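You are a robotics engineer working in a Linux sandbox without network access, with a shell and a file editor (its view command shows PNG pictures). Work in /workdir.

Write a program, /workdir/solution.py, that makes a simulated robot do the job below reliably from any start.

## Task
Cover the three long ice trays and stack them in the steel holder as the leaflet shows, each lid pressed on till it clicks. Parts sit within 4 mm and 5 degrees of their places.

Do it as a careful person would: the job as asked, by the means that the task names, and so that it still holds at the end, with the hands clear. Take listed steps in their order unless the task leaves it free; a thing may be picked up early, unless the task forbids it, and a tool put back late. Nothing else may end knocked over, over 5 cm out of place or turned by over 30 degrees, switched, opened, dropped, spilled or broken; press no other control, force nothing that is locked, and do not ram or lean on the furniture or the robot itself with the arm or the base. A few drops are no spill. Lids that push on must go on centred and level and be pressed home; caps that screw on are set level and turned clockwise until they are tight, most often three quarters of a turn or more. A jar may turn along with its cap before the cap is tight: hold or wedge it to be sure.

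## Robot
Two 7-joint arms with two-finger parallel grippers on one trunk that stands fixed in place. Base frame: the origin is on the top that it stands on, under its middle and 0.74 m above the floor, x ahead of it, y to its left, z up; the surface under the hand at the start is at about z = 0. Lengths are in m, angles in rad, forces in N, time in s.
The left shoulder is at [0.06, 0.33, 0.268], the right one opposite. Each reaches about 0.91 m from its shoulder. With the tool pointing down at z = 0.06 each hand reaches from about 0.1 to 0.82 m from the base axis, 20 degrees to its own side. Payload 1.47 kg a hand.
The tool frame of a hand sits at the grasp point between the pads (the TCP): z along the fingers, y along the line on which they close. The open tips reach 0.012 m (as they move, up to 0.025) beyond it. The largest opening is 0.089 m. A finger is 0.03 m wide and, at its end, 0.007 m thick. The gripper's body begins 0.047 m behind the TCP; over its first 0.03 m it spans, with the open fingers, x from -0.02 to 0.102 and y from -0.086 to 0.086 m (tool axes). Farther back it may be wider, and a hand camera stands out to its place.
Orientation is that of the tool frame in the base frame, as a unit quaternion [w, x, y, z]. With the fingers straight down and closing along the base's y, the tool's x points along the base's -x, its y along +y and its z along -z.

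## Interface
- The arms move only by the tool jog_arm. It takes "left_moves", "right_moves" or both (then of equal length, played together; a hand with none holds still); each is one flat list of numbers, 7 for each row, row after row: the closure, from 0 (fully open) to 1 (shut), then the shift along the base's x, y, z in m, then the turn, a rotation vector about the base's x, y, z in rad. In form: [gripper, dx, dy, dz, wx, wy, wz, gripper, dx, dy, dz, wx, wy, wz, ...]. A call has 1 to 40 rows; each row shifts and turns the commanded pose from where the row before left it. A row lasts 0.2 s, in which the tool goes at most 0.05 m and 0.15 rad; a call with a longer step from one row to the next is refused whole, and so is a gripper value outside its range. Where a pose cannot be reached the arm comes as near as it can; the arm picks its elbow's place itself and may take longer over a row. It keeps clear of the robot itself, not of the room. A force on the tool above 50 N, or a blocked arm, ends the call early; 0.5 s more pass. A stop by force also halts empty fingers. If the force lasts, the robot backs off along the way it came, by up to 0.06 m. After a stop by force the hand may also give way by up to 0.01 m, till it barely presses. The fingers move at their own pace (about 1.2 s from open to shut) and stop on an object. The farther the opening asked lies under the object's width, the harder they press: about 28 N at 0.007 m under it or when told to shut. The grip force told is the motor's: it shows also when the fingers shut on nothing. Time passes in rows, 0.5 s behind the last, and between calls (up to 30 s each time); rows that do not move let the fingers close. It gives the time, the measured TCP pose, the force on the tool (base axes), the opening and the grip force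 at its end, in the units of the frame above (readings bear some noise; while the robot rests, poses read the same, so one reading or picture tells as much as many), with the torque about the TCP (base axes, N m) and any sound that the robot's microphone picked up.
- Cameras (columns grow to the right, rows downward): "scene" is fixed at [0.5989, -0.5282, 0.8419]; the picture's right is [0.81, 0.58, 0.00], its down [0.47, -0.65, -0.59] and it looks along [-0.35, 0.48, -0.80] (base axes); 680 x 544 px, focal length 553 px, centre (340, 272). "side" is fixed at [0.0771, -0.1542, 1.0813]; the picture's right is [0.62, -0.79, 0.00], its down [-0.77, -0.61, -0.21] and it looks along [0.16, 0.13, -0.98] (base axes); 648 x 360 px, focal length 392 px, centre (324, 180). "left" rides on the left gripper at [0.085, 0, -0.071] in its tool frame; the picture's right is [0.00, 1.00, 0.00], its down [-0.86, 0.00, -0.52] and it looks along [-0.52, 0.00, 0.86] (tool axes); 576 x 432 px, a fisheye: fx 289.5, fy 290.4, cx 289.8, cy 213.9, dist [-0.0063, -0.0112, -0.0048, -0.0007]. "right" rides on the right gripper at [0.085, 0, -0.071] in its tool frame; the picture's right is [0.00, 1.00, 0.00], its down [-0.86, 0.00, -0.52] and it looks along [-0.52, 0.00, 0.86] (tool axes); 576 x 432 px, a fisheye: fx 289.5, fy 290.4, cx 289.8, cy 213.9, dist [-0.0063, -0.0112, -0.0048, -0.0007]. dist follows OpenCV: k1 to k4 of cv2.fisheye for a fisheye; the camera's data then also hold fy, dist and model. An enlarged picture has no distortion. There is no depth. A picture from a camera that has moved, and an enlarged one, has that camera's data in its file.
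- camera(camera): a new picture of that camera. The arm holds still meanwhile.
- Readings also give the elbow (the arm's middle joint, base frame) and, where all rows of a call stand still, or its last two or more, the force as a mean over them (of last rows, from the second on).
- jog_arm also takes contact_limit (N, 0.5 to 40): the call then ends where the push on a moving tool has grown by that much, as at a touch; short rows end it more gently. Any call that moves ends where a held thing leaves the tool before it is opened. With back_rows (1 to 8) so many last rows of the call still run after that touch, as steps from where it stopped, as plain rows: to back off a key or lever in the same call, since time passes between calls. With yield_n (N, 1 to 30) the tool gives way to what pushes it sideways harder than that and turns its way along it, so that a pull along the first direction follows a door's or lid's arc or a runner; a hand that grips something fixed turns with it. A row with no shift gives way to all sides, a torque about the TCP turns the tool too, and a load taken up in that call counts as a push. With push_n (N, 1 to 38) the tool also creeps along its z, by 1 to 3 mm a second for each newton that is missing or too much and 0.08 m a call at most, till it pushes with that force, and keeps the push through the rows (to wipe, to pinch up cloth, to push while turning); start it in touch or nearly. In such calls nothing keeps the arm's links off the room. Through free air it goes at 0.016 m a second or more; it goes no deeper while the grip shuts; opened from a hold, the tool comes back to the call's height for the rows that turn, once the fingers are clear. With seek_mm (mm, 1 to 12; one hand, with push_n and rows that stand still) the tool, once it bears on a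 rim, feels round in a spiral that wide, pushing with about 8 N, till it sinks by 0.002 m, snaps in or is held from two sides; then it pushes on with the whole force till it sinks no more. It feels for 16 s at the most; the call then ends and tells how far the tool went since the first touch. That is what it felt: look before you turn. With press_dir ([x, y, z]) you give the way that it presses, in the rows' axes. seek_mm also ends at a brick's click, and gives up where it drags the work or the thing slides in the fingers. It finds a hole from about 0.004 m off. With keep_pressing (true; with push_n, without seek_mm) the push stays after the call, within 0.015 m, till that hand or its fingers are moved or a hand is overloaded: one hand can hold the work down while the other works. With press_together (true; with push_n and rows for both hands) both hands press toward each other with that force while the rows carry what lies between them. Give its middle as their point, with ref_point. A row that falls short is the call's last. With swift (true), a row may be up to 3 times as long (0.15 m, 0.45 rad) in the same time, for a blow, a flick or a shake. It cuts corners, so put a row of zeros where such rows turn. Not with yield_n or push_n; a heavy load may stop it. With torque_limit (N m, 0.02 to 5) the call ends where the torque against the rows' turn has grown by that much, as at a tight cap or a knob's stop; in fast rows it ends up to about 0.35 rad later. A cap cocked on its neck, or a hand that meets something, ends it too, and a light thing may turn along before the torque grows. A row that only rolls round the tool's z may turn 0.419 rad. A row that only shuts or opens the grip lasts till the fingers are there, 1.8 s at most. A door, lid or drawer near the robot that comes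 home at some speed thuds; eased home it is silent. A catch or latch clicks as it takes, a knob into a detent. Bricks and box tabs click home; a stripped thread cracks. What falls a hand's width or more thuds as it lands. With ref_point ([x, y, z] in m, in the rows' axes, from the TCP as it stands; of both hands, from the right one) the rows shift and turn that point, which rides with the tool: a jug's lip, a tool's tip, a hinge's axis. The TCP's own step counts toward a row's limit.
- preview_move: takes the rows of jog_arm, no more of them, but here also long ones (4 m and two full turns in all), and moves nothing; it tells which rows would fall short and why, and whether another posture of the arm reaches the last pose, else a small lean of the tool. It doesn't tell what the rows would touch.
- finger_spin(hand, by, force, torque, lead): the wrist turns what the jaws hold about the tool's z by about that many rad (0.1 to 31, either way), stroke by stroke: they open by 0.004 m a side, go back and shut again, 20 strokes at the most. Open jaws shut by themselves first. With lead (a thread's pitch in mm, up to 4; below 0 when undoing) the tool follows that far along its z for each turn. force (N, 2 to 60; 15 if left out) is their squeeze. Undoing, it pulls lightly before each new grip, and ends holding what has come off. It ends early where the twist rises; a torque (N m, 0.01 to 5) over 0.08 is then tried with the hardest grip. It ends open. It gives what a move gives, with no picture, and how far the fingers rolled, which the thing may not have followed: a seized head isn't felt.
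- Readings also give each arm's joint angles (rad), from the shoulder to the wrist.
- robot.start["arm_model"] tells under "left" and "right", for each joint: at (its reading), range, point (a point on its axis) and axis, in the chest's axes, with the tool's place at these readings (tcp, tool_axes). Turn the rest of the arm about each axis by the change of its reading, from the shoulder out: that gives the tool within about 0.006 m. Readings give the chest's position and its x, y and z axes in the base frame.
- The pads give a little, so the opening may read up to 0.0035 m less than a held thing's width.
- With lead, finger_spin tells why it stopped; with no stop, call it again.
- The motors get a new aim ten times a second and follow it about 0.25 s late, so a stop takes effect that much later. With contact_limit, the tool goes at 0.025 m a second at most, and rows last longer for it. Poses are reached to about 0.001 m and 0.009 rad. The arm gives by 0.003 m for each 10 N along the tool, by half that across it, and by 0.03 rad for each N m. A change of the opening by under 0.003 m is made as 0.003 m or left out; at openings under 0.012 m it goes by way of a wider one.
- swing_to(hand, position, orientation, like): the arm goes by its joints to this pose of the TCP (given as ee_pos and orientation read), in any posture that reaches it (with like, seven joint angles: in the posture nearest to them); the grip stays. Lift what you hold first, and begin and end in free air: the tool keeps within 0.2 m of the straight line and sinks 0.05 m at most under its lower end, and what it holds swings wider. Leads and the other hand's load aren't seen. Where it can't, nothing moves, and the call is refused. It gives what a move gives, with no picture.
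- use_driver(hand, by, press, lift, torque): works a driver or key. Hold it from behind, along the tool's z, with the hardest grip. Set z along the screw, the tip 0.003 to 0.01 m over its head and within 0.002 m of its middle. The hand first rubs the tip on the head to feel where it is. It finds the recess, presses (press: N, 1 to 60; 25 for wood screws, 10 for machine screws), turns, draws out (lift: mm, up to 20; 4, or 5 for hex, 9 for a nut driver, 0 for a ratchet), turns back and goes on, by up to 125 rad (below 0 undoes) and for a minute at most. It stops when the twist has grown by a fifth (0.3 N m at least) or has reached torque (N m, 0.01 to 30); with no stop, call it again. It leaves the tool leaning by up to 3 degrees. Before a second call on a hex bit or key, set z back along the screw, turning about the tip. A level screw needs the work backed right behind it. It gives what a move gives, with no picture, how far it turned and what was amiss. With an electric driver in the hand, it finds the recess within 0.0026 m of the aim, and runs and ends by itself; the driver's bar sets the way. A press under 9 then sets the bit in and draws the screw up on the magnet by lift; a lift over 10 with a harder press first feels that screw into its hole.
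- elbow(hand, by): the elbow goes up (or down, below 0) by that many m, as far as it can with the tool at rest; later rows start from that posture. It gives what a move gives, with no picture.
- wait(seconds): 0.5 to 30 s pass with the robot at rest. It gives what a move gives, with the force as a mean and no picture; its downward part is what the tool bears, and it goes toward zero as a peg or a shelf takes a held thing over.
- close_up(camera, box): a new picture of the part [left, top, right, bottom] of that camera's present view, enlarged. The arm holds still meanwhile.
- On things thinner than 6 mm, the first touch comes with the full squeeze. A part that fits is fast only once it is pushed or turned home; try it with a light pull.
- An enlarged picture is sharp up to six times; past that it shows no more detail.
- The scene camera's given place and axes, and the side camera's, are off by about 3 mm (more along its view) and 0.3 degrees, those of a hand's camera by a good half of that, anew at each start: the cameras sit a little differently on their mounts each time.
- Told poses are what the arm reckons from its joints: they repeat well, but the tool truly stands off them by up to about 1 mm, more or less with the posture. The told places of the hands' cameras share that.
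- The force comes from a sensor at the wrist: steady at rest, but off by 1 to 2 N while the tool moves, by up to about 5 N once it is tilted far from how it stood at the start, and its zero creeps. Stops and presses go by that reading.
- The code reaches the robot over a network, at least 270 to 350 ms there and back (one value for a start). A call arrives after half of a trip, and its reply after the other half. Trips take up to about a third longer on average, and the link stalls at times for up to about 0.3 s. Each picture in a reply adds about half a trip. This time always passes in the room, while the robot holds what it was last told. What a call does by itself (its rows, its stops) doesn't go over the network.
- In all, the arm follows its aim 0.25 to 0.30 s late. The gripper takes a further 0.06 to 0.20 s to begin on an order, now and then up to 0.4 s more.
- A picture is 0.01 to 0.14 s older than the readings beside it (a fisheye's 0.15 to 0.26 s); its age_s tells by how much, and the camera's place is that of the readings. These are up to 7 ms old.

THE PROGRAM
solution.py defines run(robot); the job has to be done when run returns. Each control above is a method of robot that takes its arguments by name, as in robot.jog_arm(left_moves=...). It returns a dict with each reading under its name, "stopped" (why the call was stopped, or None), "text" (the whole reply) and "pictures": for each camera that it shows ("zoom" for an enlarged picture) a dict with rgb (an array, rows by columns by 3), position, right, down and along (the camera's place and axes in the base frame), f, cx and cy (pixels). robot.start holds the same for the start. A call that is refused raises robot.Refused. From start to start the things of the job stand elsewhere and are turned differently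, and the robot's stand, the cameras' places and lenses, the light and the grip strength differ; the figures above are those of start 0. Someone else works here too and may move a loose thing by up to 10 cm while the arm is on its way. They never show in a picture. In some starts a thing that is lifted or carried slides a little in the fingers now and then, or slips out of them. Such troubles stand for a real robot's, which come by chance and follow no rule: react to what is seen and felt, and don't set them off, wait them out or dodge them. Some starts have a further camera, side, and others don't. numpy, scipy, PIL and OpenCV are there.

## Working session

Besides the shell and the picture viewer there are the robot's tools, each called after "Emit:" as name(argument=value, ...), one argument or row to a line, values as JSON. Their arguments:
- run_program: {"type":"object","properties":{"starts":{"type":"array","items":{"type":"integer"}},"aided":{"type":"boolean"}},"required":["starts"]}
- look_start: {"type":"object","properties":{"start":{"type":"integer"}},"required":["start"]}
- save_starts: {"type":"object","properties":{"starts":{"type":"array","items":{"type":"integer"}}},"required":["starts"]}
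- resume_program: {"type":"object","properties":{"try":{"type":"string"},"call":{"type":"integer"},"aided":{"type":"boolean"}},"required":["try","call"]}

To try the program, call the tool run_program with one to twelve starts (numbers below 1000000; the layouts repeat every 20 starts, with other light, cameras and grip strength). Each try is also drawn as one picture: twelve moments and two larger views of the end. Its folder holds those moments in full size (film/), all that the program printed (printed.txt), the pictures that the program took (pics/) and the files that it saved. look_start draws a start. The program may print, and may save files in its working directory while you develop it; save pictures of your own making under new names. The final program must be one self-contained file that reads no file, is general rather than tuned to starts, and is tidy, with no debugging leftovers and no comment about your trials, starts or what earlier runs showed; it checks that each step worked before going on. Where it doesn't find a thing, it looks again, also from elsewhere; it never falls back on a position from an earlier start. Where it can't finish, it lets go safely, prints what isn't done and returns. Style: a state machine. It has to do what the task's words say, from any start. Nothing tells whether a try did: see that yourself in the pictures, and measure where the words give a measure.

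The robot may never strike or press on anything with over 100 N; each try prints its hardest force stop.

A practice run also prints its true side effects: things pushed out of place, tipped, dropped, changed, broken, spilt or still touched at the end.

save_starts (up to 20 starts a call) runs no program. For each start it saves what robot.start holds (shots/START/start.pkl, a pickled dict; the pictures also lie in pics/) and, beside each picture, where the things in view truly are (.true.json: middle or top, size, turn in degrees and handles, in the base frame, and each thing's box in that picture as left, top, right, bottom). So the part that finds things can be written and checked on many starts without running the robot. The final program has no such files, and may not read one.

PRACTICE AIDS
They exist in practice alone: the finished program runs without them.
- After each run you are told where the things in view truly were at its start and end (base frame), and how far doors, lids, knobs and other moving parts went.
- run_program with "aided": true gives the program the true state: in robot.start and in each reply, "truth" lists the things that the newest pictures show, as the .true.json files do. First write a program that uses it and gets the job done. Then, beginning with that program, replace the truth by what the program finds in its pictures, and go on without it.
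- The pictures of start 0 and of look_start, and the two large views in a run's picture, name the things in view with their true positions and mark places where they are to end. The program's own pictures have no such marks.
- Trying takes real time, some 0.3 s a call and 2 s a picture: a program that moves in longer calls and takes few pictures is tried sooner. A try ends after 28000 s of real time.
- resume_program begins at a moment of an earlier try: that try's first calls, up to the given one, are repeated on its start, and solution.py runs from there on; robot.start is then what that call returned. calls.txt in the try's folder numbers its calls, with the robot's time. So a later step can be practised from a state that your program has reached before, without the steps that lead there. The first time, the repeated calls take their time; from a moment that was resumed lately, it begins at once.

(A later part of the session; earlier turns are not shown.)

View /tmp/sc0.png

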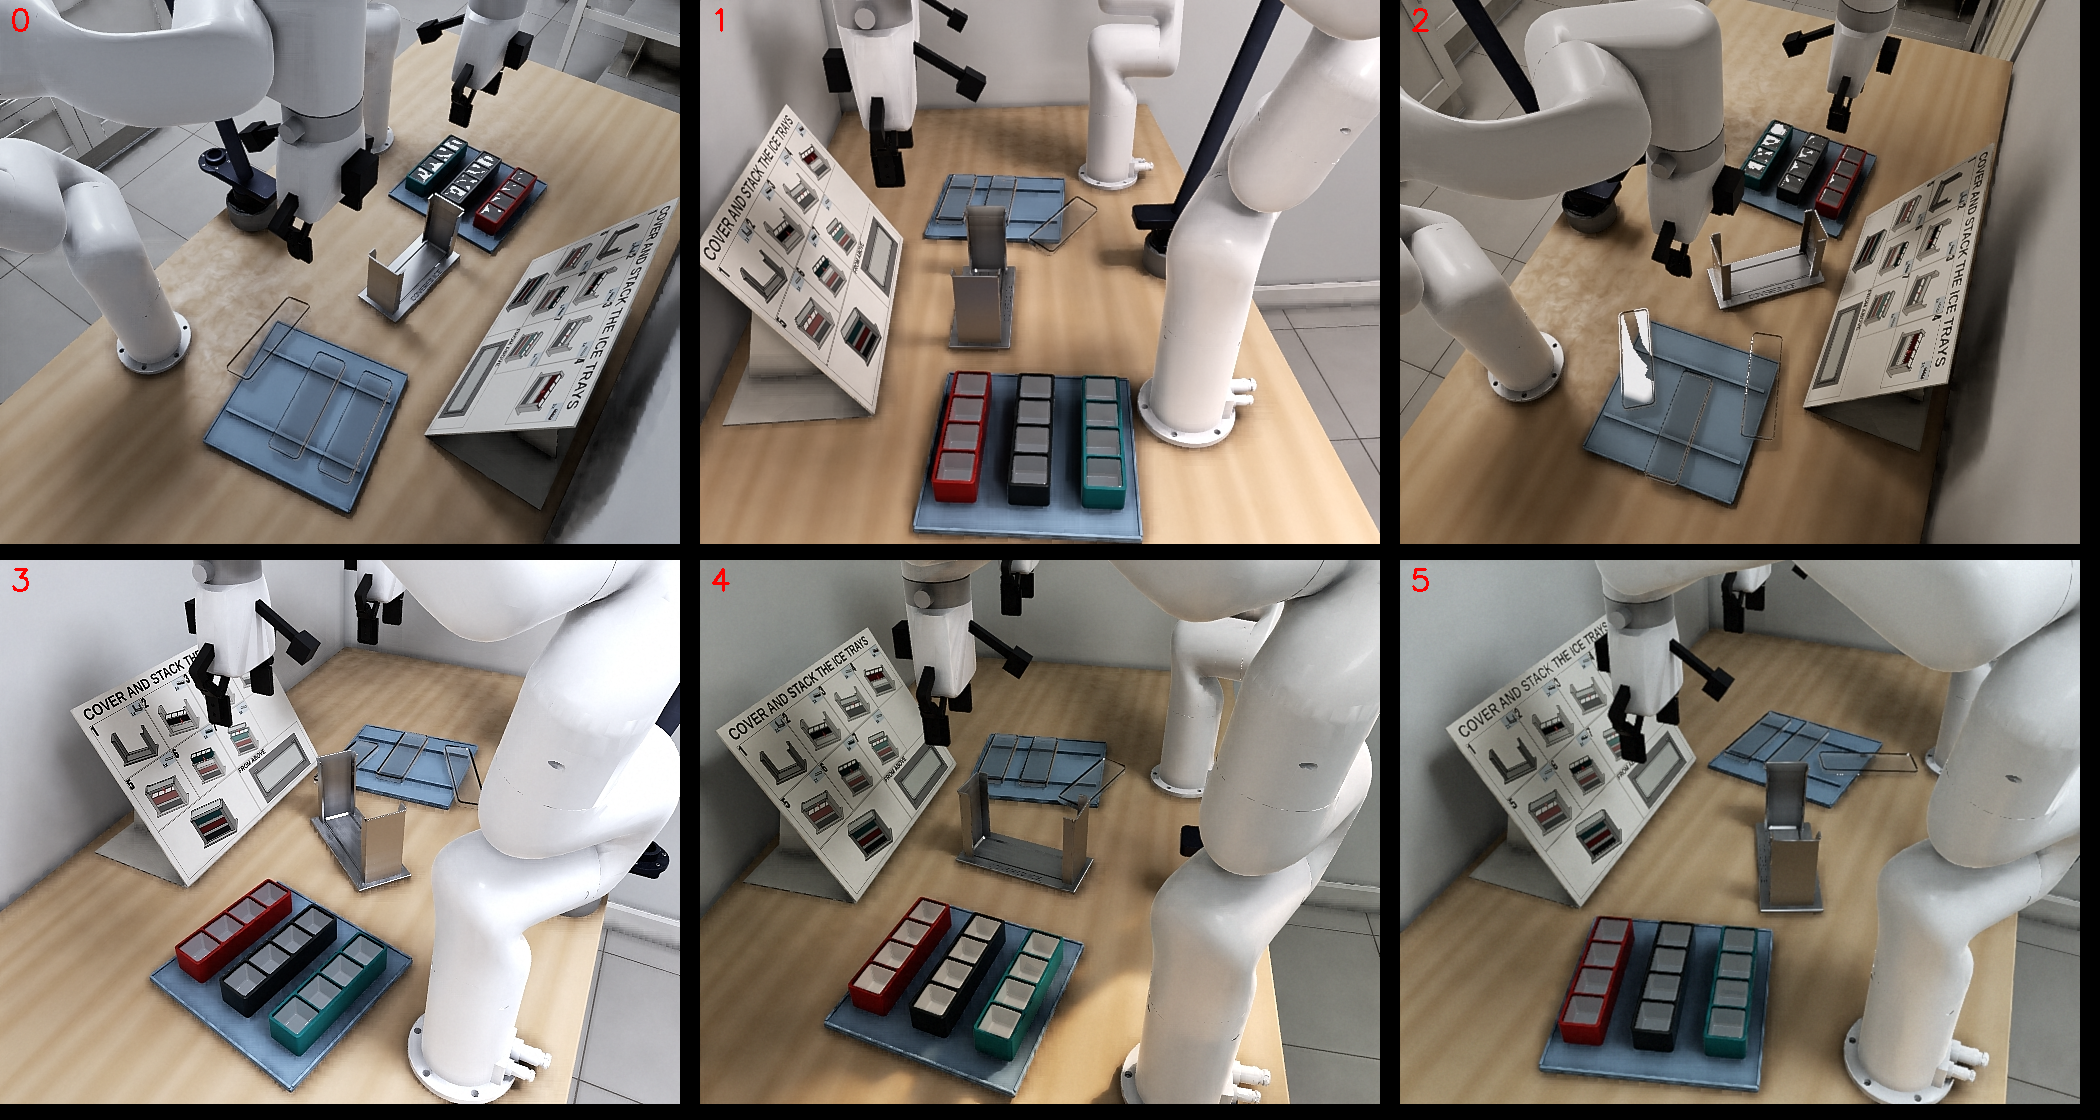

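View /tmp/sc1.png

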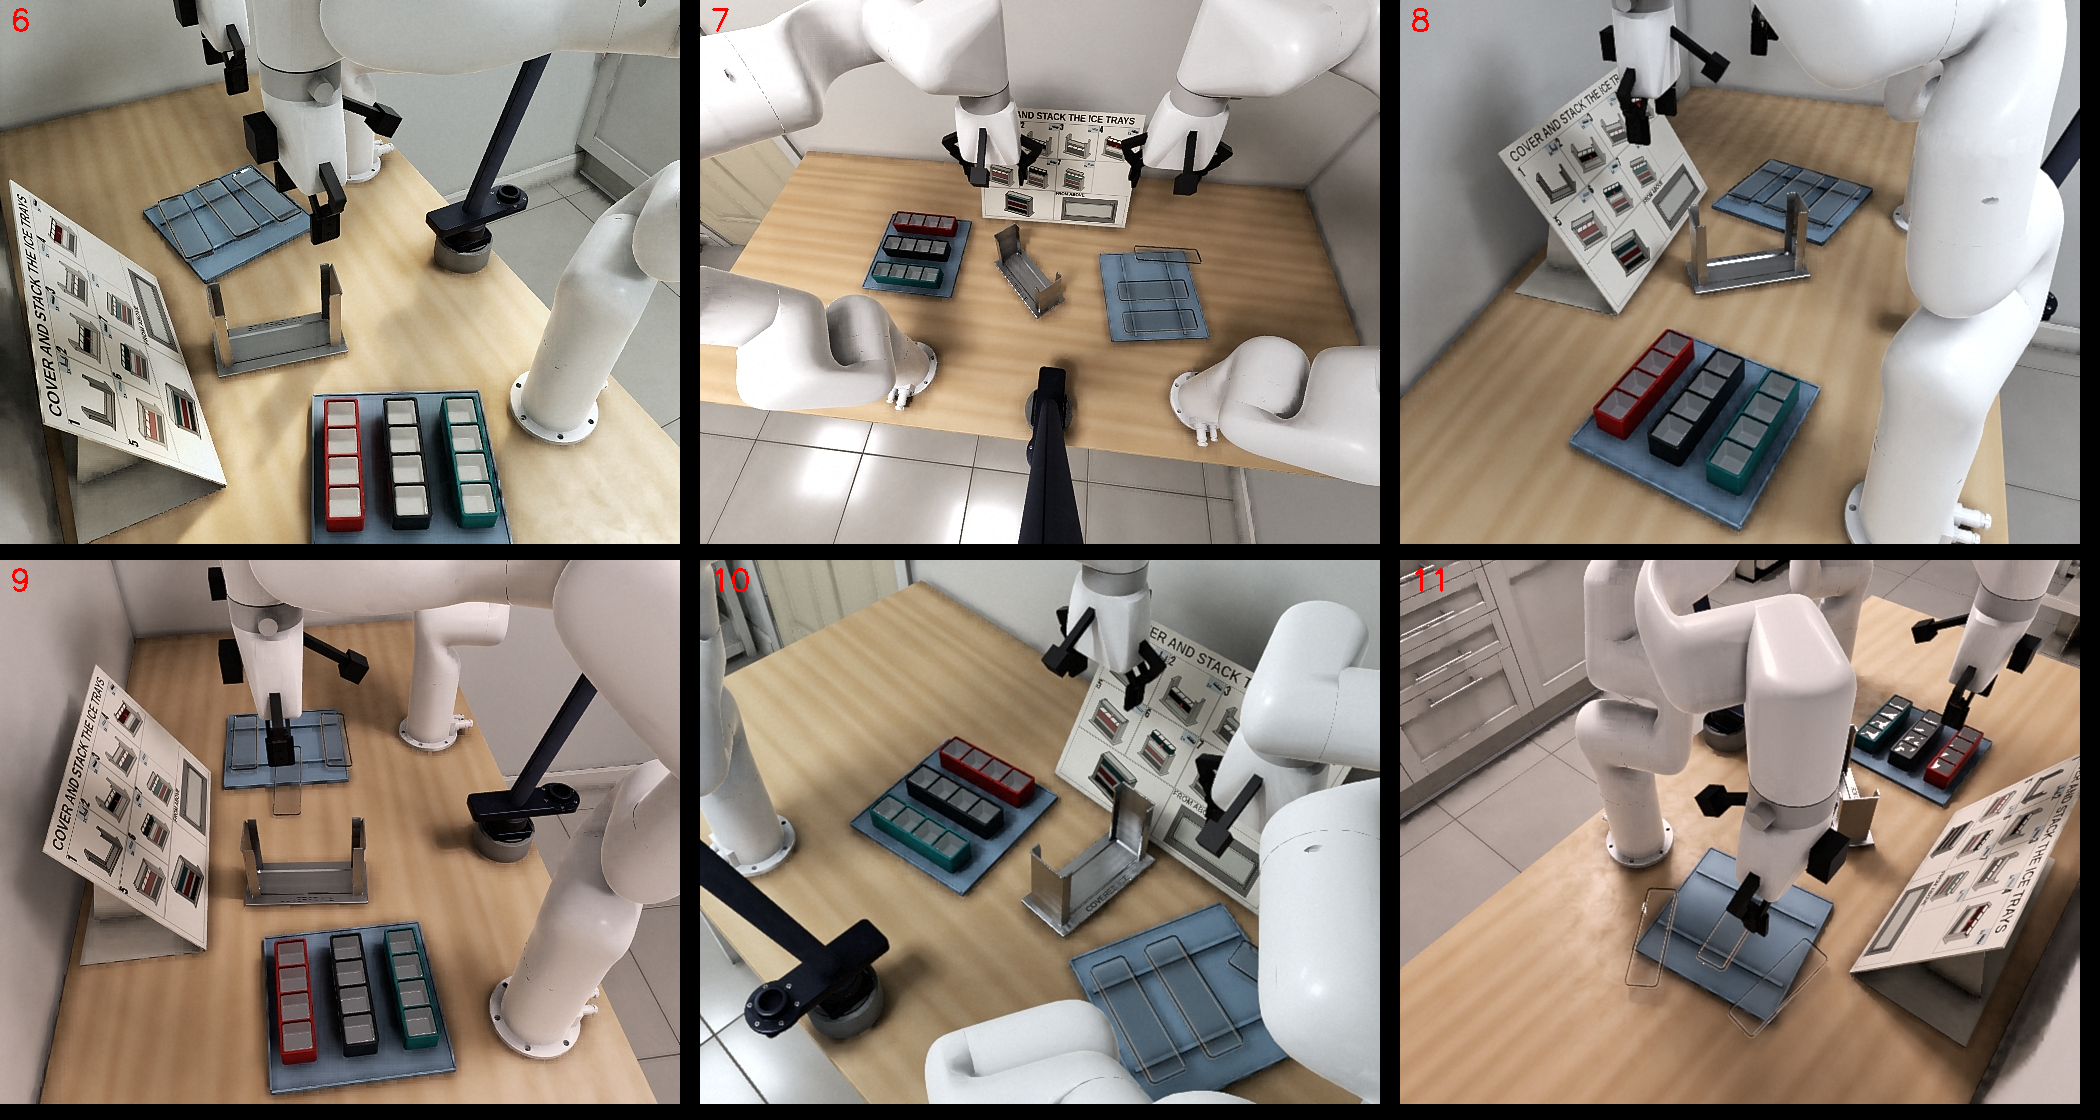

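View /tmp/sc2.png

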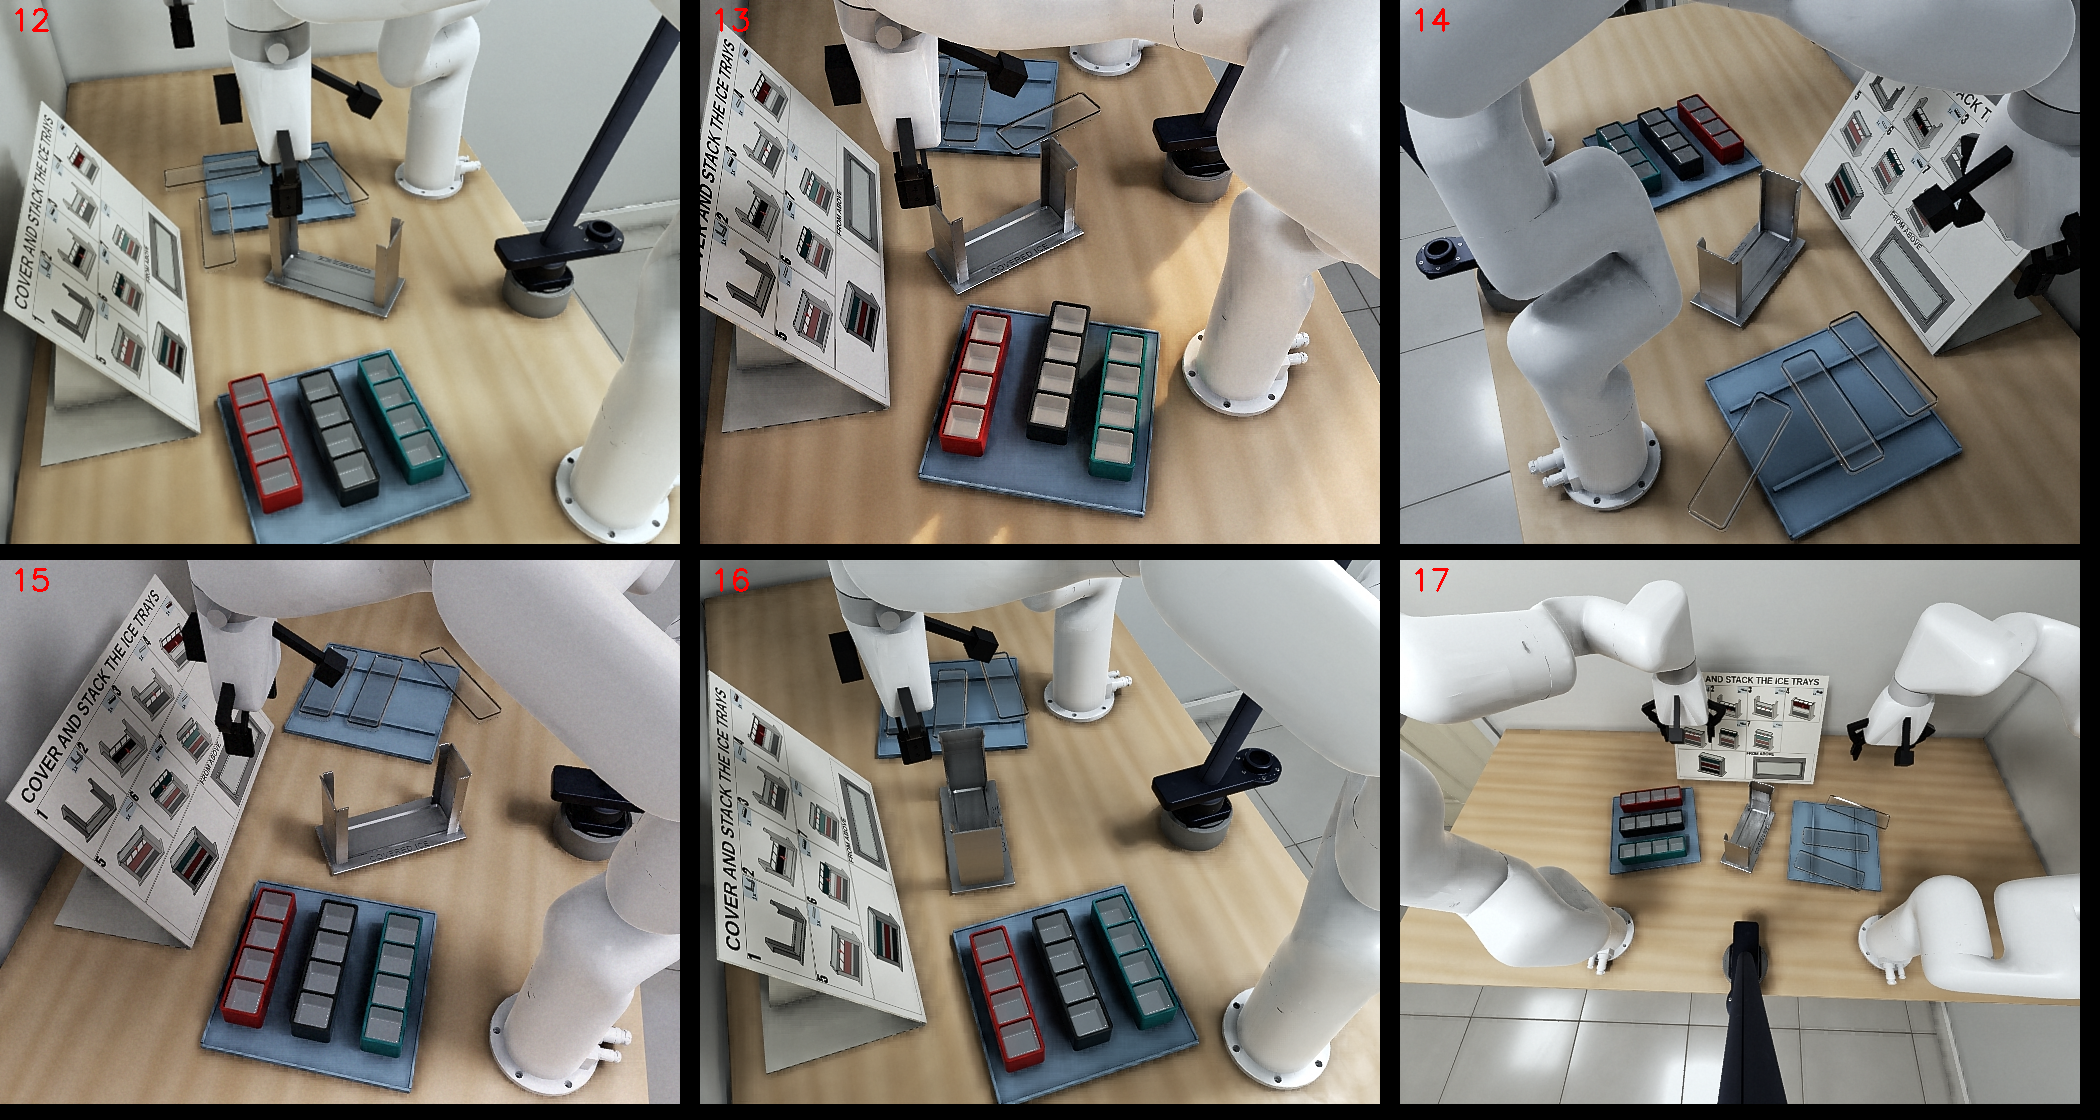

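```bash
cd /workdir; mkdir -p dev; cat > dev/base.py <<'E'
import numpy as np, cv2, pickle, time
from scipy.spatial.transform import Rotation as Rot
DOWN = np.array([[-1.,0,0],[0,1,0],[0,0,-1]])
def rz(a): return Rot.from_rotvec([0,0,a]).as_matrix()
def ry(a): return Rot.from_rotvec([0,a,0]).as_matrix()
def rx(a): return Rot.from_rotvec([a,0,0]).as_matrix()
def q2m(q): return Rot.from_quat([q[1],q[2],q[3],q[0]]).as_matrix()
class B:
    def __init__(s,robot):
        s.r=robot; s.last=robot.start; s.g={'left':0.,'right':0.}; s.n=0
    def pose(s,h): return np.array(s.last[h+'_ee_pos']), q2m(s.last[h+'_orientation'])
    def jog(s,h,rows,**k):
        s.last=s.r.jog_arm(**{h+'_moves':[float(x) for r in rows for x in r]},**k)
        if s.last['stopped']: print('STOP',s.last['stopped'])
        return s.last
    def goto(s,h,p,R=None,step=0.04,ast=0.13,**k):
        p0,R0=s.pose(h)
        if R is None: R=R0
        d=np.array(p)-p0; w=Rot.from_matrix(R@R0.T).as_rotvec()
        n=int(max(1,np.ceil(np.linalg.norm(d)/step),np.ceil(np.linalg.norm(w)/ast)))
        return s.jog(h,[[s.g[h],*(d/n),*(w/n)]]*n,**k)
    def save(s,name,p):
        pickle.dump(p,open(name+'.pkl','wb'))
    def pic(s,c,name,box=None):
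        r=s.r.close_up(camera=c,box=[int(b) for b in box]) if box is not None else s.r.camera(camera=c)
        p=r['pictures']['zoom' if box is not None else c]
        p=dict(p); p['truth']=r.get('truth'); p['read']={k:v for k,v in s.last.items() if k not in('pictures','truth')}
        s.save(name,p); print(name,p['rgb'].shape,p['f'],p['cx'],p['cy'])
        return r
def project(p,X):
    d=np.asarray(X,float)-p['position']
    x,y,z=d@p['right'],d@p['down'],d@p['along']
    if p.get('model')=='fisheye':
        r=np.hypot(x,y); th=np.arctan2(r,z); k=p['dist']; t2=th*th
        m=th*(1+t2*(k[0]+t2*(k[1]+t2*(k[2]+t2*k[3]))))/np.maximum(r,1e-9)
        return np.stack([p['cx']+p['f']*m*x,p['cy']+p['fy']*m*y],-1)
    return np.stack([p['cx']+p['f']*x/z,p['cy']+p.get('fy',p['f'])*y/z],-1)
E
cat > dev/e1.py <<'E'
def run(robot):
    b=B(robot)
    print(robot.start.get('truth'))
    b.goto('right',[0.33,-0.27,0.25],DOWN)
    r=b.goto('left',[0.36,0.02,0.36],ry(-0.5)@DOWN)
    print(r['text']); print(r.keys(), r['pictures'].keys())
    r=b.pic('left','leaf0'); print(r['text']); print(r.keys())
    p=r['pictures']['left']
    u=project(p,[[0.53,0.22,0],[0.53,-0.2,0],[0.71,0.22,0.265],[0.71,-0.2,0.265]])
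    print(u)
    r=b.pic('left','leaf1',[*u.min(0),*u.max(0)]); print(r['text'])
    b.goto('left',[0.36,0.05,0.25],DOWN)
    b.pic('left','hold0')
    b.pic('left','hold1',[160,30,420,225])
    b.goto('left',[0.33,0.31,0.16],DOWN)
    b.pic('left','tray0')
    b.pic('left','tray1',[140,60,440,285])
    b.goto('right',[0.33,-0.27,0.16],DOWN)
    b.pic('right','lid0')
    b.pic('right','lid1',[140,60,440,285])
    b.pic('right','lid2',[0,0,576,432])
    b.pic('scene','s1',[350,190,470,330])
E
cat dev/base.py dev/e1.py > solution.py
```

```text
(no output)
```

Emit:
run_program(
  starts=[0],
  aided=true,
)

```text
start 0: the program ran to its end; ended at 16 s after 15 calls; force stops 0; side effects: none; picture: runs/002_start0/film.png
truly, at the start (base frame, m): steel freezer holder middle [0.349, 0.049, 0.065], turned 84.0 degrees; long black ice tray middle [0.333, 0.313, 0.028], turned -94.0 degrees; long red ice tray middle [0.415, 0.307, 0.028], turned -94.0 degrees; long teal ice tray middle [0.25, 0.318, 0.028], turned -94.0 degrees; long milky lid middle [0.224, -0.212, 0.015], turned 92.0 degrees; long milky lid middle [0.353, -0.271, 0.022], turned -79.0 degrees; long milky lid middle [0.435, -0.256, 0.022], turned -79.0 degrees; blue tray board middle [0.333, 0.313, 0.006], turned -94.0 degrees; blue lid board middle [0.353, -0.271, 0.008], turned -79.0 degrees; ice tray leaflet middle [0.62, 0.007, 0.133], turned -89.0 degrees
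truly, at the end (base frame, m): steel freezer holder middle [0.349, 0.049, 0.065], turned 84.0 degrees; long black ice tray middle [0.333, 0.313, 0.028], turned -94.0 degrees; long red ice tray middle [0.415, 0.307, 0.028], turned -94.0 degrees; long teal ice tray middle [0.25, 0.318, 0.028], turned -94.0 degrees; long milky lid middle [0.224, -0.212, 0.015], turned 92.0 degrees; long milky lid middle [0.353, -0.271, 0.022], turned -79.0 degrees; long milky lid middle [0.435, -0.256, 0.022], turned -79.0 degrees; blue tray board middle [0.333, 0.313, 0.006], turned -94.0 degrees; blue lid board middle [0.353, -0.271, 0.008], turned -79.0 degrees; ice tray leaflet middle [0.62, 0.007, 0.133], turned -89.0 degrees
 0.013], 'yaw': -79.0, 'tilt': 0, 'foot_top_z': [0.015, 0.028]}, {'name': 'long milky lid', 'centre': [0.435, -0.256, 0.022], 'size': [0.177, 0.053, 0.013], 'yaw': -79.0, 'tilt': 0, 'foot_top_z': [0.015, 0.028]}, {'name': 'blue tray board', 'centre': [0.333, 0.313, 0.006], 'size': [0.24, 0.25, 0.011], 'yaw': -94.0, 'tilt': 0, 'foot_top_z': [0.0, 0.011]}, {'name': 'blue lid board', 'centre': [0.353, -0.271, 0.008], 'size': [0.24, 0.25, 0.015], 'yaw': -79.0, 'tilt': 0, 'foot_top_z': [0.0, 0.015]}, {'name': 'ice tray leaflet', 'centre': [0.62, 0.007, 0.133], 'size': [0.42, 0.193, 0.265], 'yaw': -89.0, 'tilt': 0, 'foot_top_z': [0.0, 0.265]}]
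time_s: 4.0
left_ee_pos: [0.3608, 0.0206, 0.3603]
left_orientation: [0.248, 0.002, 0.969, 0.0]
left_ft_force: [1.1, 0.0, 0.4]
left_wrist_torque: [0.02, 0.16, 0.0]
left_finger_gap: 0.0888
left_grasp_force: 0.1
left_joint angles: [0.941, -0.401, 0.045, 2.187, -0.443, 1.103, -2.009]
left_elbow: [0.0189, 0.3819, 0.558]
right_ee_pos: [0.3298, -0.27, 0.25]
right_orientation: [0.0, 0.0, 1.0, 0.0]
right_ft_force: [0.2, 0.1, 0.3]
right_wrist_torque: [-0.02, 0.03, 0.0]
right_finger_gap: 0.0888
right_grasp_force: 0.1
right_joint angles: [0.962, -0.857, -0.564, 2.555, -0.424, 1.377, -2.487]
right_elbow: [-0.0271, -0.504, 0.493]
left joints allow a turn about the tool's z of: [1.047, -5.934]
chest position: [0.0001, 0.0, 0.2679]
chest axes: [[1.0, 0.0, 0.0], [0.0, 1.0, 0.0], [0.0, 0.0, 1.0]]
dict_keys(['stopped', 'text', 'time_s', 'left_ee_pos', 'left_orientation', 'left_ft_force', 'left_wrist_torque', 'left_finger_gap', 'left_grasp_force', 'left_joint angles', 'left_elbow', 'right_ee_pos', 'right_orientation', 'right_ft_force', 'right_wrist_torque', 'right_finger_gap', 'right_grasp_force', 'right_joint angles', 'right_elbow', "left joints allow a turn about the tool's z of", 'chest position', 'chest axes', 'truth', 'pictures']) dict_keys([])
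leaf0 (432, 576, 3) 289.5 289.8 213.9
taken
dict_keys(['stopped', 'text', 'taken', 'truth', 'pictures'])
[[408.36967424 100.92207315]
 [160.78763117 102.99207367]
 [407.05808499 289.91352145]
 [163.30533935 289.64673983]]
leaf1 (576, 576, 3) 591.8 303.4 336.1
2.04 times; it has an f, cx and cy of its own
hold0 (432, 576, 3) 289.5 289.8 213.9
hold1 (576, 576, 3) 499.5 287.3 480.6
tray0 (432, 576, 3) 289.5 289.8 213.9
tray1 (576, 576, 3) 444.8 287.4 373.7
lid0 (432, 576, 3) 289.5 289.8 213.9
lid1 (576, 576, 3) 444.8 287.4 373.7
lid2 (576, 576, 3) 134.3 287.8 287.8
s1 (544, 680, 3) 2148.3 68.0 318.6
```

```bash
cd /workdir; ls -R runs/002_start0 | head -70; cat runs/002_start0/calls.txt | cut -c1-200; cat runs/002_start0/pics/*zoom*.json
```

```text
runs/002_start0:
calls.txt
film
film.png
hold0.pkl
hold1.pkl
leaf0.pkl
leaf1.pkl
lid0.pkl
lid1.pkl
lid2.pkl
pics
printed.txt
s1.pkl
solution.py
tray0.pkl
tray1.pkl

runs/002_start0/film:
00_0s.png
01_0s.png
02_7s.png
03_7s.png
04_7s.png
05_7s.png
06_12s.png
07_12s.png
08_12s.png
09_12s.png
10_16s.png
11_16s.png

runs/002_start0/pics:
000_left.json
000_left.png
000_right.json
000_right.png
000_scene.json
000_scene.png
000_side.json
000_side.png
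003_left.json
003_left.png
004_zoom.json
004_zoom.png
007_left.json
007_left.png
008_zoom.json
008_zoom.png
010_left.json
010_left.png
011_zoom.json
011_zoom.png
014_right.json
014_right.png
015_zoom.json
015_zoom.png
016_zoom.json
016_zoom.png
017_zoom.json
017_zoom.png
1 1.6 s jog_arm
2 4.0 s jog_arm
3 4.4 s camera
4 4.9 s close_up
5 6.7 s jog_arm
6 7.0 s camera
7 7.6 s close_up
8 11.0 s jog_arm
9 11.3 s camera
10 11.9 s close_up
11 13.5 s jog_arm
12 13.8 s camera
13 14.4 s close_up
14 14.9 s close_up
15 15.4 s close_up
{"position": [0.2503, 0.0205, 0.3816], "right": [0.0032, 1.0, 0.0014], "down": [0.5026, -0.0028, 0.8646], "along": [0.8645, -0.002, -0.5026], "f": 591.8, "cx": 303.4, "cy": 336.1, "age_s": 0.169}{"position": [0.2735, 0.0495, 0.3219], "right": [-0.0018, 1.0, 0.005], "down": [0.8573, -0.0011, 0.5148], "along": [0.5148, 0.0052, -0.8573], "f": 499.5, "cx": 287.3, "cy": 480.6, "age_s": 0.189}{"position": [0.2439, 0.309, 0.2308], "right": [-0.0016, 1.0, 0.0016], "down": [0.8546, 0.0004, 0.5192], "along": [0.5192, 0.0022, -0.8546], "f": 444.8, "cx": 287.4, "cy": 373.7, "age_s": 0.169}{"position": [0.2457, -0.2691, 0.23], "right": [-0.001, 1.0, 0.002], "down": [0.8563, -0.0002, 0.5166], "along": [0.5166, 0.0022, -0.8563], "f": 444.8, "cx": 287.4, "cy": 373.7, "age_s": 0.206}{"position": [0.2457, -0.2691, 0.2301], "right": [-0.0009, 1.0, 0.0021], "down": [0.8562, -0.0004, 0.5166], "along": [0.5166, 0.0022, -0.8562], "f": 134.3, "cx": 287.8, "cy": 287.8, "age_s": 0.203}{"position": [0.5989, -0.5282, 0.8419], "right": [0.8116, 0.5842, 0.0], "down": [0.4701, -0.6531, -0.5937], "along": [-0.3468, 0.4819, -0.8047], "f": 2148.3, "cx": 68.0, "cy": 318.6, "age_s": 0.025}
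```

```bash
cd /workdir; cat > mont.py <<'E'
import sys,cv2,numpy as np
def mont(ims,out,cols=3,w=576):
    ims=[cv2.resize(i,(w,int(i.shape[0]*w/i.shape[1])),interpolation=cv2.INTER_AREA if w<i.shape[1] else cv2.INTER_CUBIC) for i in ims]
    rows=[]
    for k in range(0,len(ims),cols):
        r=ims[k:k+cols]; h=max(i.shape[0] for i in r)
        c=np.zeros((h,w*cols,3),np.uint8)
        for j,i in enumerate(r): c[:i.shape[0],j*w:(j+1)*w]=i
        rows.append(c)
    cv2.imwrite(out,np.vstack(rows))
if __name__=='__main__':
    mont([cv2.imread(f) for f in sys.argv[4:]],sys.argv[1],int(sys.argv[2]),int(sys.argv[3]))
E
cd runs/002_start0/pics; python3 -c "
import cv2
i=cv2.imread('004_zoom.png')[::-1,::-1]; cv2.imwrite('/tmp/leaf.png',cv2.resize(i,None,fx=2,fy=2,interpolation=cv2.INTER_CUBIC)[100:1000])"; python3 /workdir/mont.py /tmp/m.png 3 576 008_zoom.png 011_zoom.png 015_zoom.png 010_left.png 014_right.png 017_zoom.png
```

```text
(no output)
```

View /tmp/leaf.png

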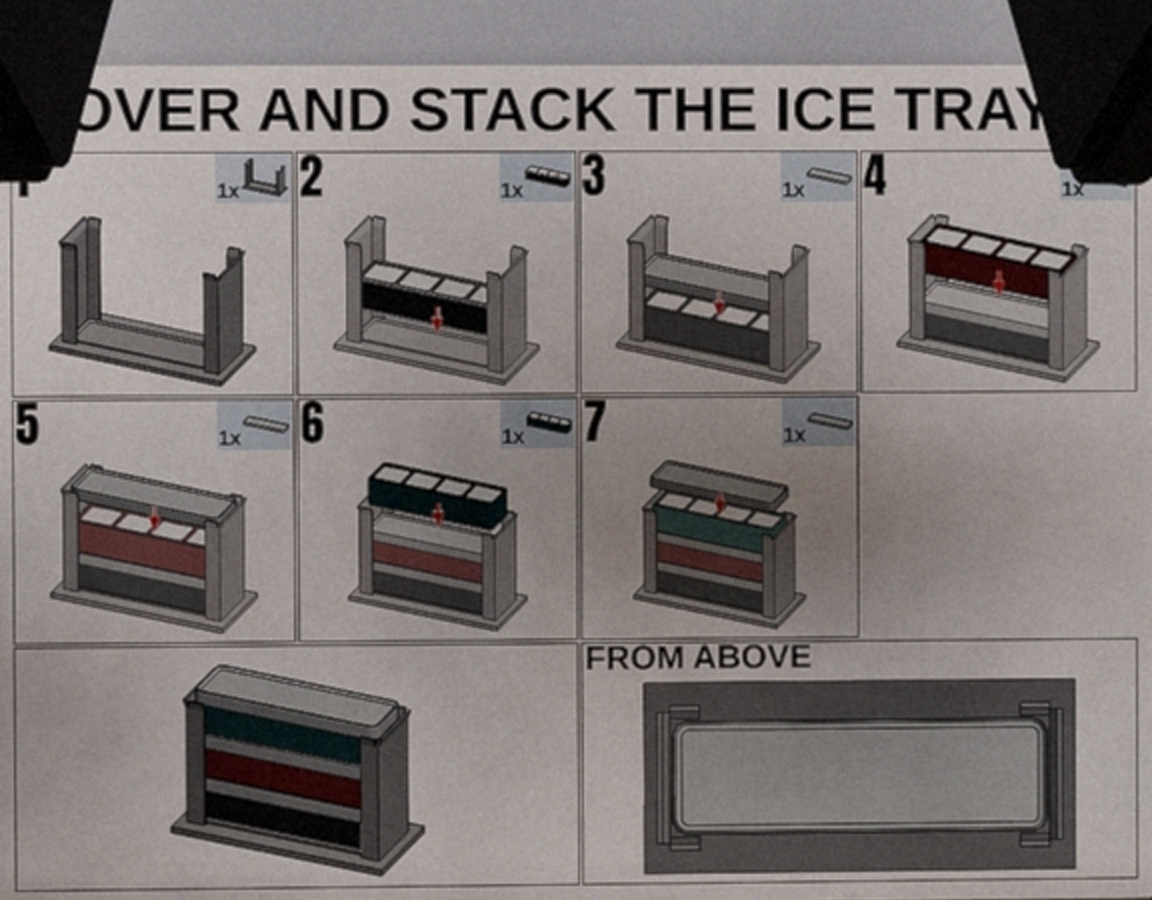

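View /tmp/m.png

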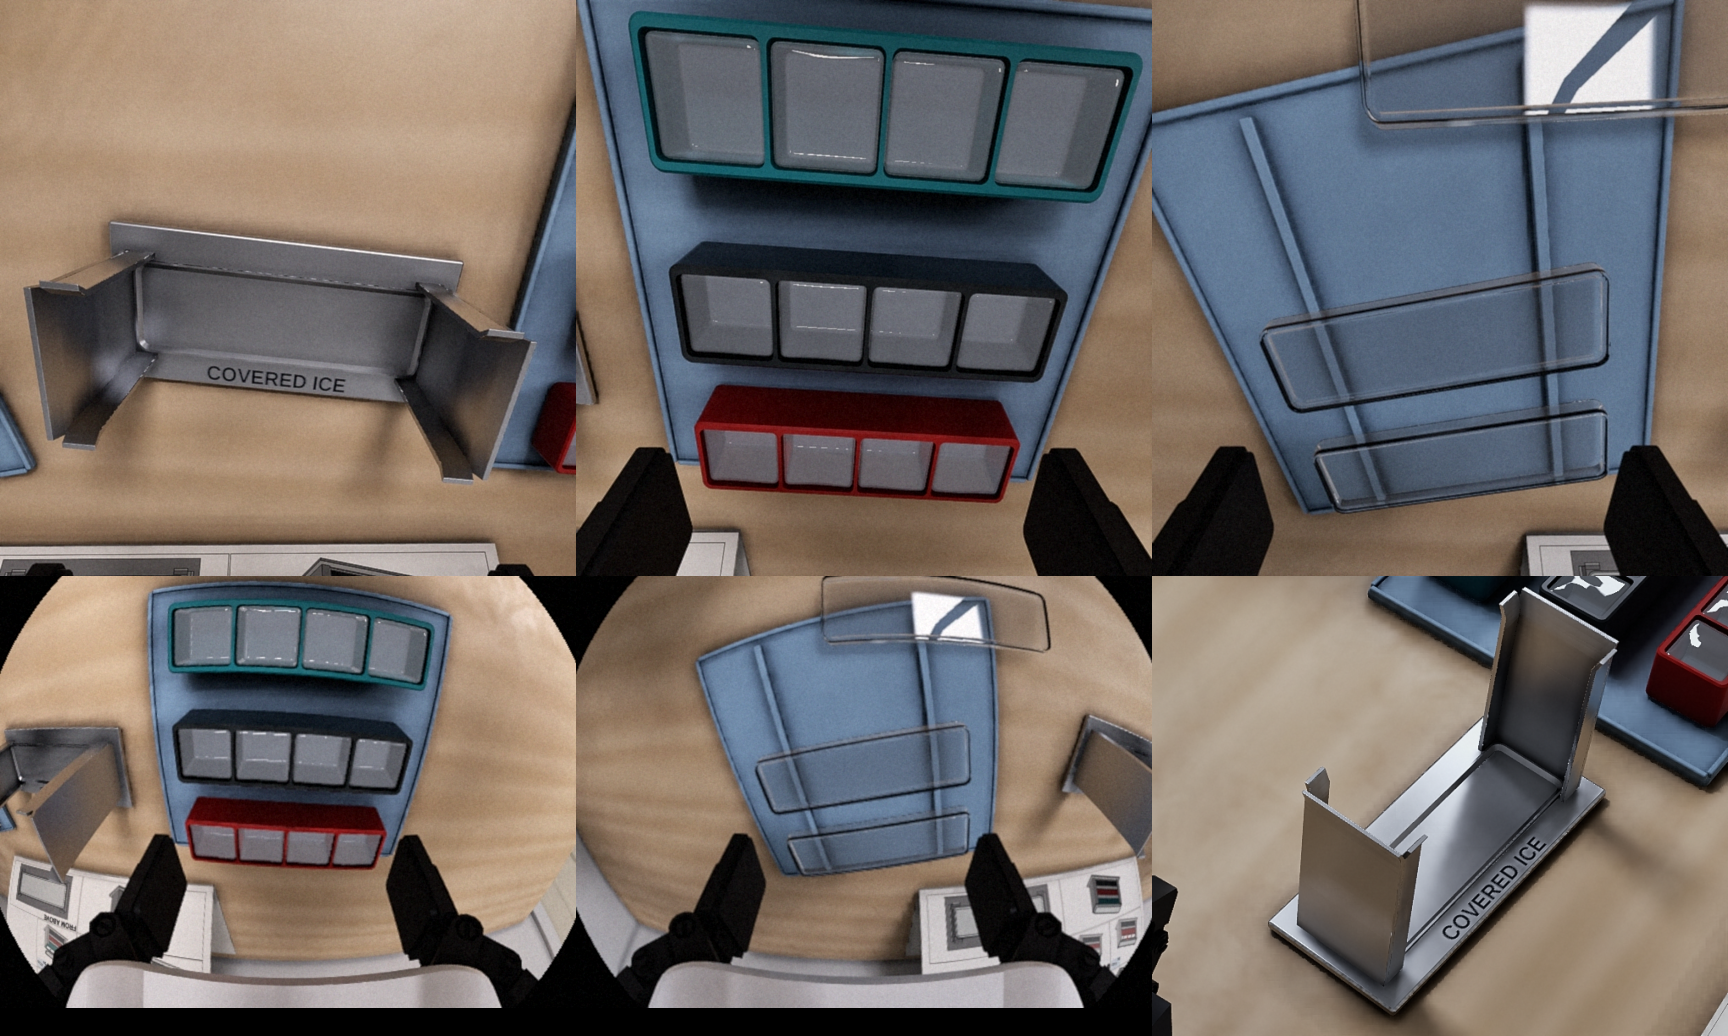

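```bash
cd /workdir; cat >> dev/base.py <<'E'
def zoomto(b,c,name,X,pad=4):
    r=b.r.camera(camera=c); p=r['pictures'][c]
    u=project(p,X); lo=u.min(0)-pad; hi=u.max(0)+pad
    H,W=p['rgb'].shape[:2]
    return b.pic(c,name,[max(0,lo[0]),max(0,lo[1]),min(W,hi[0]),min(H,hi[1])])
def cube(c,r): return np.array(c)+np.array([[i,j,k] for i in(-1,1) for j in(-1,1) for k in(-1,1)])*np.array(r)
E
cat > dev/e2.py <<'E'
def run(robot):
    b=B(robot)
    b.goto('right',[0.33,-0.35,0.25],DOWN)
    b.goto('left',[0.45,-0.10,0.2],ry(-0.45)@DOWN)
    zoomto(b,'left','above',cube([0.548,-0.10,0.034],[0.02,0.095,0.025]))
    zoomto(b,'left','above2',cube([0.548,-0.035,0.034],[0.015,0.03,0.02]))
    b.goto('left',[0.33,0.2,0.3],DOWN)
    b.goto('right',[0.33,-0.52,0.25],DOWN)
    b.goto('right',[0.33,-0.52,0.04],DOWN)
    for g in [0,0.15,0.27,0.4,0.46,0.75,1]:
        b.g['right']=g
        b.jog('right',[[g,0,0,0,0,0,0]]*3)
        r=b.jog('right',[[g,0,0,-0.001,0,0,0]]*35,contact_limit=3)
        print(g,r['right_finger_gap'],r['right_ee_pos'],r['right_ft_force'])
        b.goto('right',[0.33,-0.52,0.04],DOWN)
    print(r['text'])
    b.g['right']=0.4
    b.goto('right',[0.33,-0.52,0.3],DOWN)
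    b.goto('right',[0.36,-0.15,0.25],DOWN)
    # left camera looks along -y
    R=rx(-1.2)@DOWN
    b.goto('left',[0.36,0.12,0.38],R)
    zoomto(b,'left','grip0',cube([0.34,-0.15,0.34],[0.12,0.01,0.12]))
    b.goto('right',[0.36,-0.15,0.25],rz(1.57)@DOWN)
    zoomto(b,'left','grip1',cube([0.34,-0.15,0.34],[0.12,0.01,0.12]))
    b.g['right']=1; b.jog('right',[[1,0,0,0,0,0,0]]*3)
    zoomto(b,'left','grip2',cube([0.34,-0.15,0.34],[0.12,0.01,0.12]))
    b.g['right']=0
    b.goto('left',[0.33,0.25,0.3],DOWN)
    b.goto('right',[0.36,-0.2,0.25],DOWN)
    Rl=rz(np.radians(11))
    c=np.array([0.353,-0.271,0.022])
    e=c+Rl@[0,-0.075,0]
    b.goto('right',e+Rl@[0.085,0,0.1],Rl@DOWN)
    zoomto(b,'right','lidtop',cube(e,[0.03,0.03,0.005]))
    b.goto('right',e+Rl@[-0.03,0,0.015],Rl@ry(-0.45)@DOWN)
    zoomto(b,'right','lidside',cube(e,[0.03,0.02,0.005]))
    b.goto('right',[0.36,-0.3,0.25],DOWN)
    Rh=rz(np.radians(-6)); c=np.array([0.349,0.049,0])
    b.goto('left',c+Rh@[0.085,0.07,0.25],Rh@DOWN)
    zoomto(b,'left','htop',cube(c+Rh@[0,0.08,0.13],[0.04,0.03,0.005]))
    b.goto('left',c+Rh@[-0.1,0.03,0.25],Rh@DOWN)
    b.goto('left',c+Rh@[-0.1,0.03,0.05],Rh@ry(-0.4)@DOWN)
    zoomto(b,'left','hside',cube(c+Rh@[0,0.06,0.01],[0.03,0.025,0.005]))
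E
cat dev/base.py dev/e2.py > solution.py
```

```text
(no output)
```

Emit:
run_program(
  starts=[0],
)

```text
start 0: the program ran to its end; ended at 112 s after 57 calls; force stops 0; side effects: none; picture: runs/003_start0/film.png
truly, at the start (base frame, m): steel freezer holder middle [0.349, 0.049, 0.065], turned 84.0 degrees; long black ice tray middle [0.333, 0.313, 0.028], turned -94.0 degrees; long red ice tray middle [0.415, 0.307, 0.028], turned -94.0 degrees; long teal ice tray middle [0.25, 0.318, 0.028], turned -94.0 degrees; long milky lid middle [0.224, -0.212, 0.015], turned 92.0 degrees; long milky lid middle [0.353, -0.271, 0.022], turned -79.0 degrees; long milky lid middle [0.435, -0.256, 0.022], turned -79.0 degrees; blue tray board middle [0.333, 0.313, 0.006], turned -94.0 degrees; blue lid board middle [0.353, -0.271, 0.008], turned -79.0 degrees; ice tray leaflet middle [0.62, 0.007, 0.133], turned -89.0 degrees
truly, at the end (base frame, m): steel freezer holder middle [0.349, 0.049, 0.065], turned 84.0 degrees; long black ice tray middle [0.333, 0.313, 0.028], turned -94.0 degrees; long red ice tray middle [0.415, 0.307, 0.028], turned -94.0 degrees; long teal ice tray middle [0.25, 0.318, 0.028], turned -94.0 degrees; long milky lid middle [0.224, -0.212, 0.015], turned 92.0 degrees; long milky lid middle [0.353, -0.271, 0.022], turned -80.0 degrees; long milky lid middle [0.435, -0.256, 0.022], turned -79.0 degrees; blue tray board middle [0.333, 0.313, 0.006], turned -94.0 degrees; blue lid board middle [0.353, -0.271, 0.008], turned -79.0 degrees; ice tray leaflet middle [0.62, 0.007, 0.133], turned -89.0 degrees
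hanged by as much as was asked; the commanded pose now lies on the row's line, as far along as the tool got
0.15 0.076 [0.3306, -0.5198, 0.0171] [-0.2, 0.3, 0.7]
STOP stopped in row 22 (right hand): the force on the tool changed by as much as was asked; the commanded pose now lies on the row's line, as far along as the tool got
0.27 0.0648 [0.3302, -0.52, 0.0202] [-0.2, 0.1, 0.5]
STOP stopped in row 20 (right hand): the force on the tool changed by as much as was asked; the commanded pose now lies on the row's line, as far along as the tool got
0.4 0.0528 [0.3294, -0.5198, 0.0224] [-0.1, 0.0, 0.5]
STOP stopped in row 20 (right hand): the force on the tool changed by as much as was asked; the commanded pose now lies on the row's line, as far along as the tool got
0.46 0.048 [0.3298, -0.5201, 0.0232] [-0.3, 0.1, 0.5]
STOP stopped in row 17 (right hand): the force on the tool changed by as much as was asked; the commanded pose now lies on the row's line, as far along as the tool got
0.75 0.022 [0.3302, -0.5202, 0.0254] [0.2, 0.0, 0.7]
STOP stopped in row 17 (right hand): the force on the tool changed by as much as was asked; the commanded pose now lies on the row's line, as far along as the tool got
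1 0.0 [0.3301, -0.5196, 0.0243] [-0.2, 0.0, 0.6]
time_s: 68.6
left_ee_pos: [0.3302, 0.2007, 0.2986]
left_orientation: [-0.002, 0.0, 1.0, 0.001]
left_ft_force: [-0.1, -0.2, 0.1]
left_wrist_torque: [0.02, -0.01, 0.0]
left_finger_gap: 0.0888
left_grasp_force: 0.1
left_joint angles: [0.901, -0.661, -0.337, 2.381, -0.208, 1.403, -2.475]
left_elbow: [-0.014, 0.4512, 0.5301]
right_ee_pos: [0.3301, -0.5196, 0.0243]
right_orientation: [0.0, 0.0, 1.0, -0.001]
right_ft_force: [-0.2, 0.0, 0.6]
right_wrist_torque: [0.01, -0.03, 0.0]
right_finger_gap: 0.0
right_grasp_force: 22.8
right_joint angles: [0.871, -1.093, -1.616, 2.63, -1.363, 1.136, -2.84]
right_elbow: [-0.0681, -0.5639, 0.4009]
right joints allow a turn about the tool's z of: [6.283, -0.175]
chest position: [0.0001, 0.0, 0.2679]
chest axes: [[1.0, 0.0, 0.0], [0.0, 1.0, 0.0], [0.0, 0.0, 1.0]]
stopped in row 17 (right hand): the force on the tool changed by as much as was asked; the commanded pose now lies on the row's line, as far along as the tool got
grip0 (576, 576, 3) 546.8 461.5 547.8
grip1 (576, 576, 3) 541.4 462.3 548.1
grip2 (576, 576, 3) 541.4 462.3 548.1
lidtop (576, 576, 3) 954.2 291.3 899.6
lidside (576, 576, 3) 1386.3 273.4 -73.6
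htop (576, 576, 3) 905.1 231.1 855.7
hside (576, 576, 3) 1840.9 11.7 -245.2
```

```bash
cd /workdir/runs/003_start0; head -6 printed.txt | cut -c1-200; python3 /workdir/mont.py /tmp/m.png 3 576 pics/*zoom.png
```

```text
above (576, 576, 3) 704.1 287.2 416.5
above2 (576, 576, 3) 1956.5 -198.2 645.5
STOP stopped in row 30 (right hand): the force on the tool changed by as much as was asked; the commanded pose now lies on the row's line, as far along as the tool got
0 0.0888 [0.3306, -0.5196, 0.0122] [-0.2, 0.1, 0.5]
STOP stopped in row 25 (right hand): the force on the tool changed by as much as was asked; the commanded pose now lies on the row's line, as far along as the tool got
0.15 0.076 [0.3306, -0.5198, 0.0171] [-0.2, 0.3, 0.7]
```

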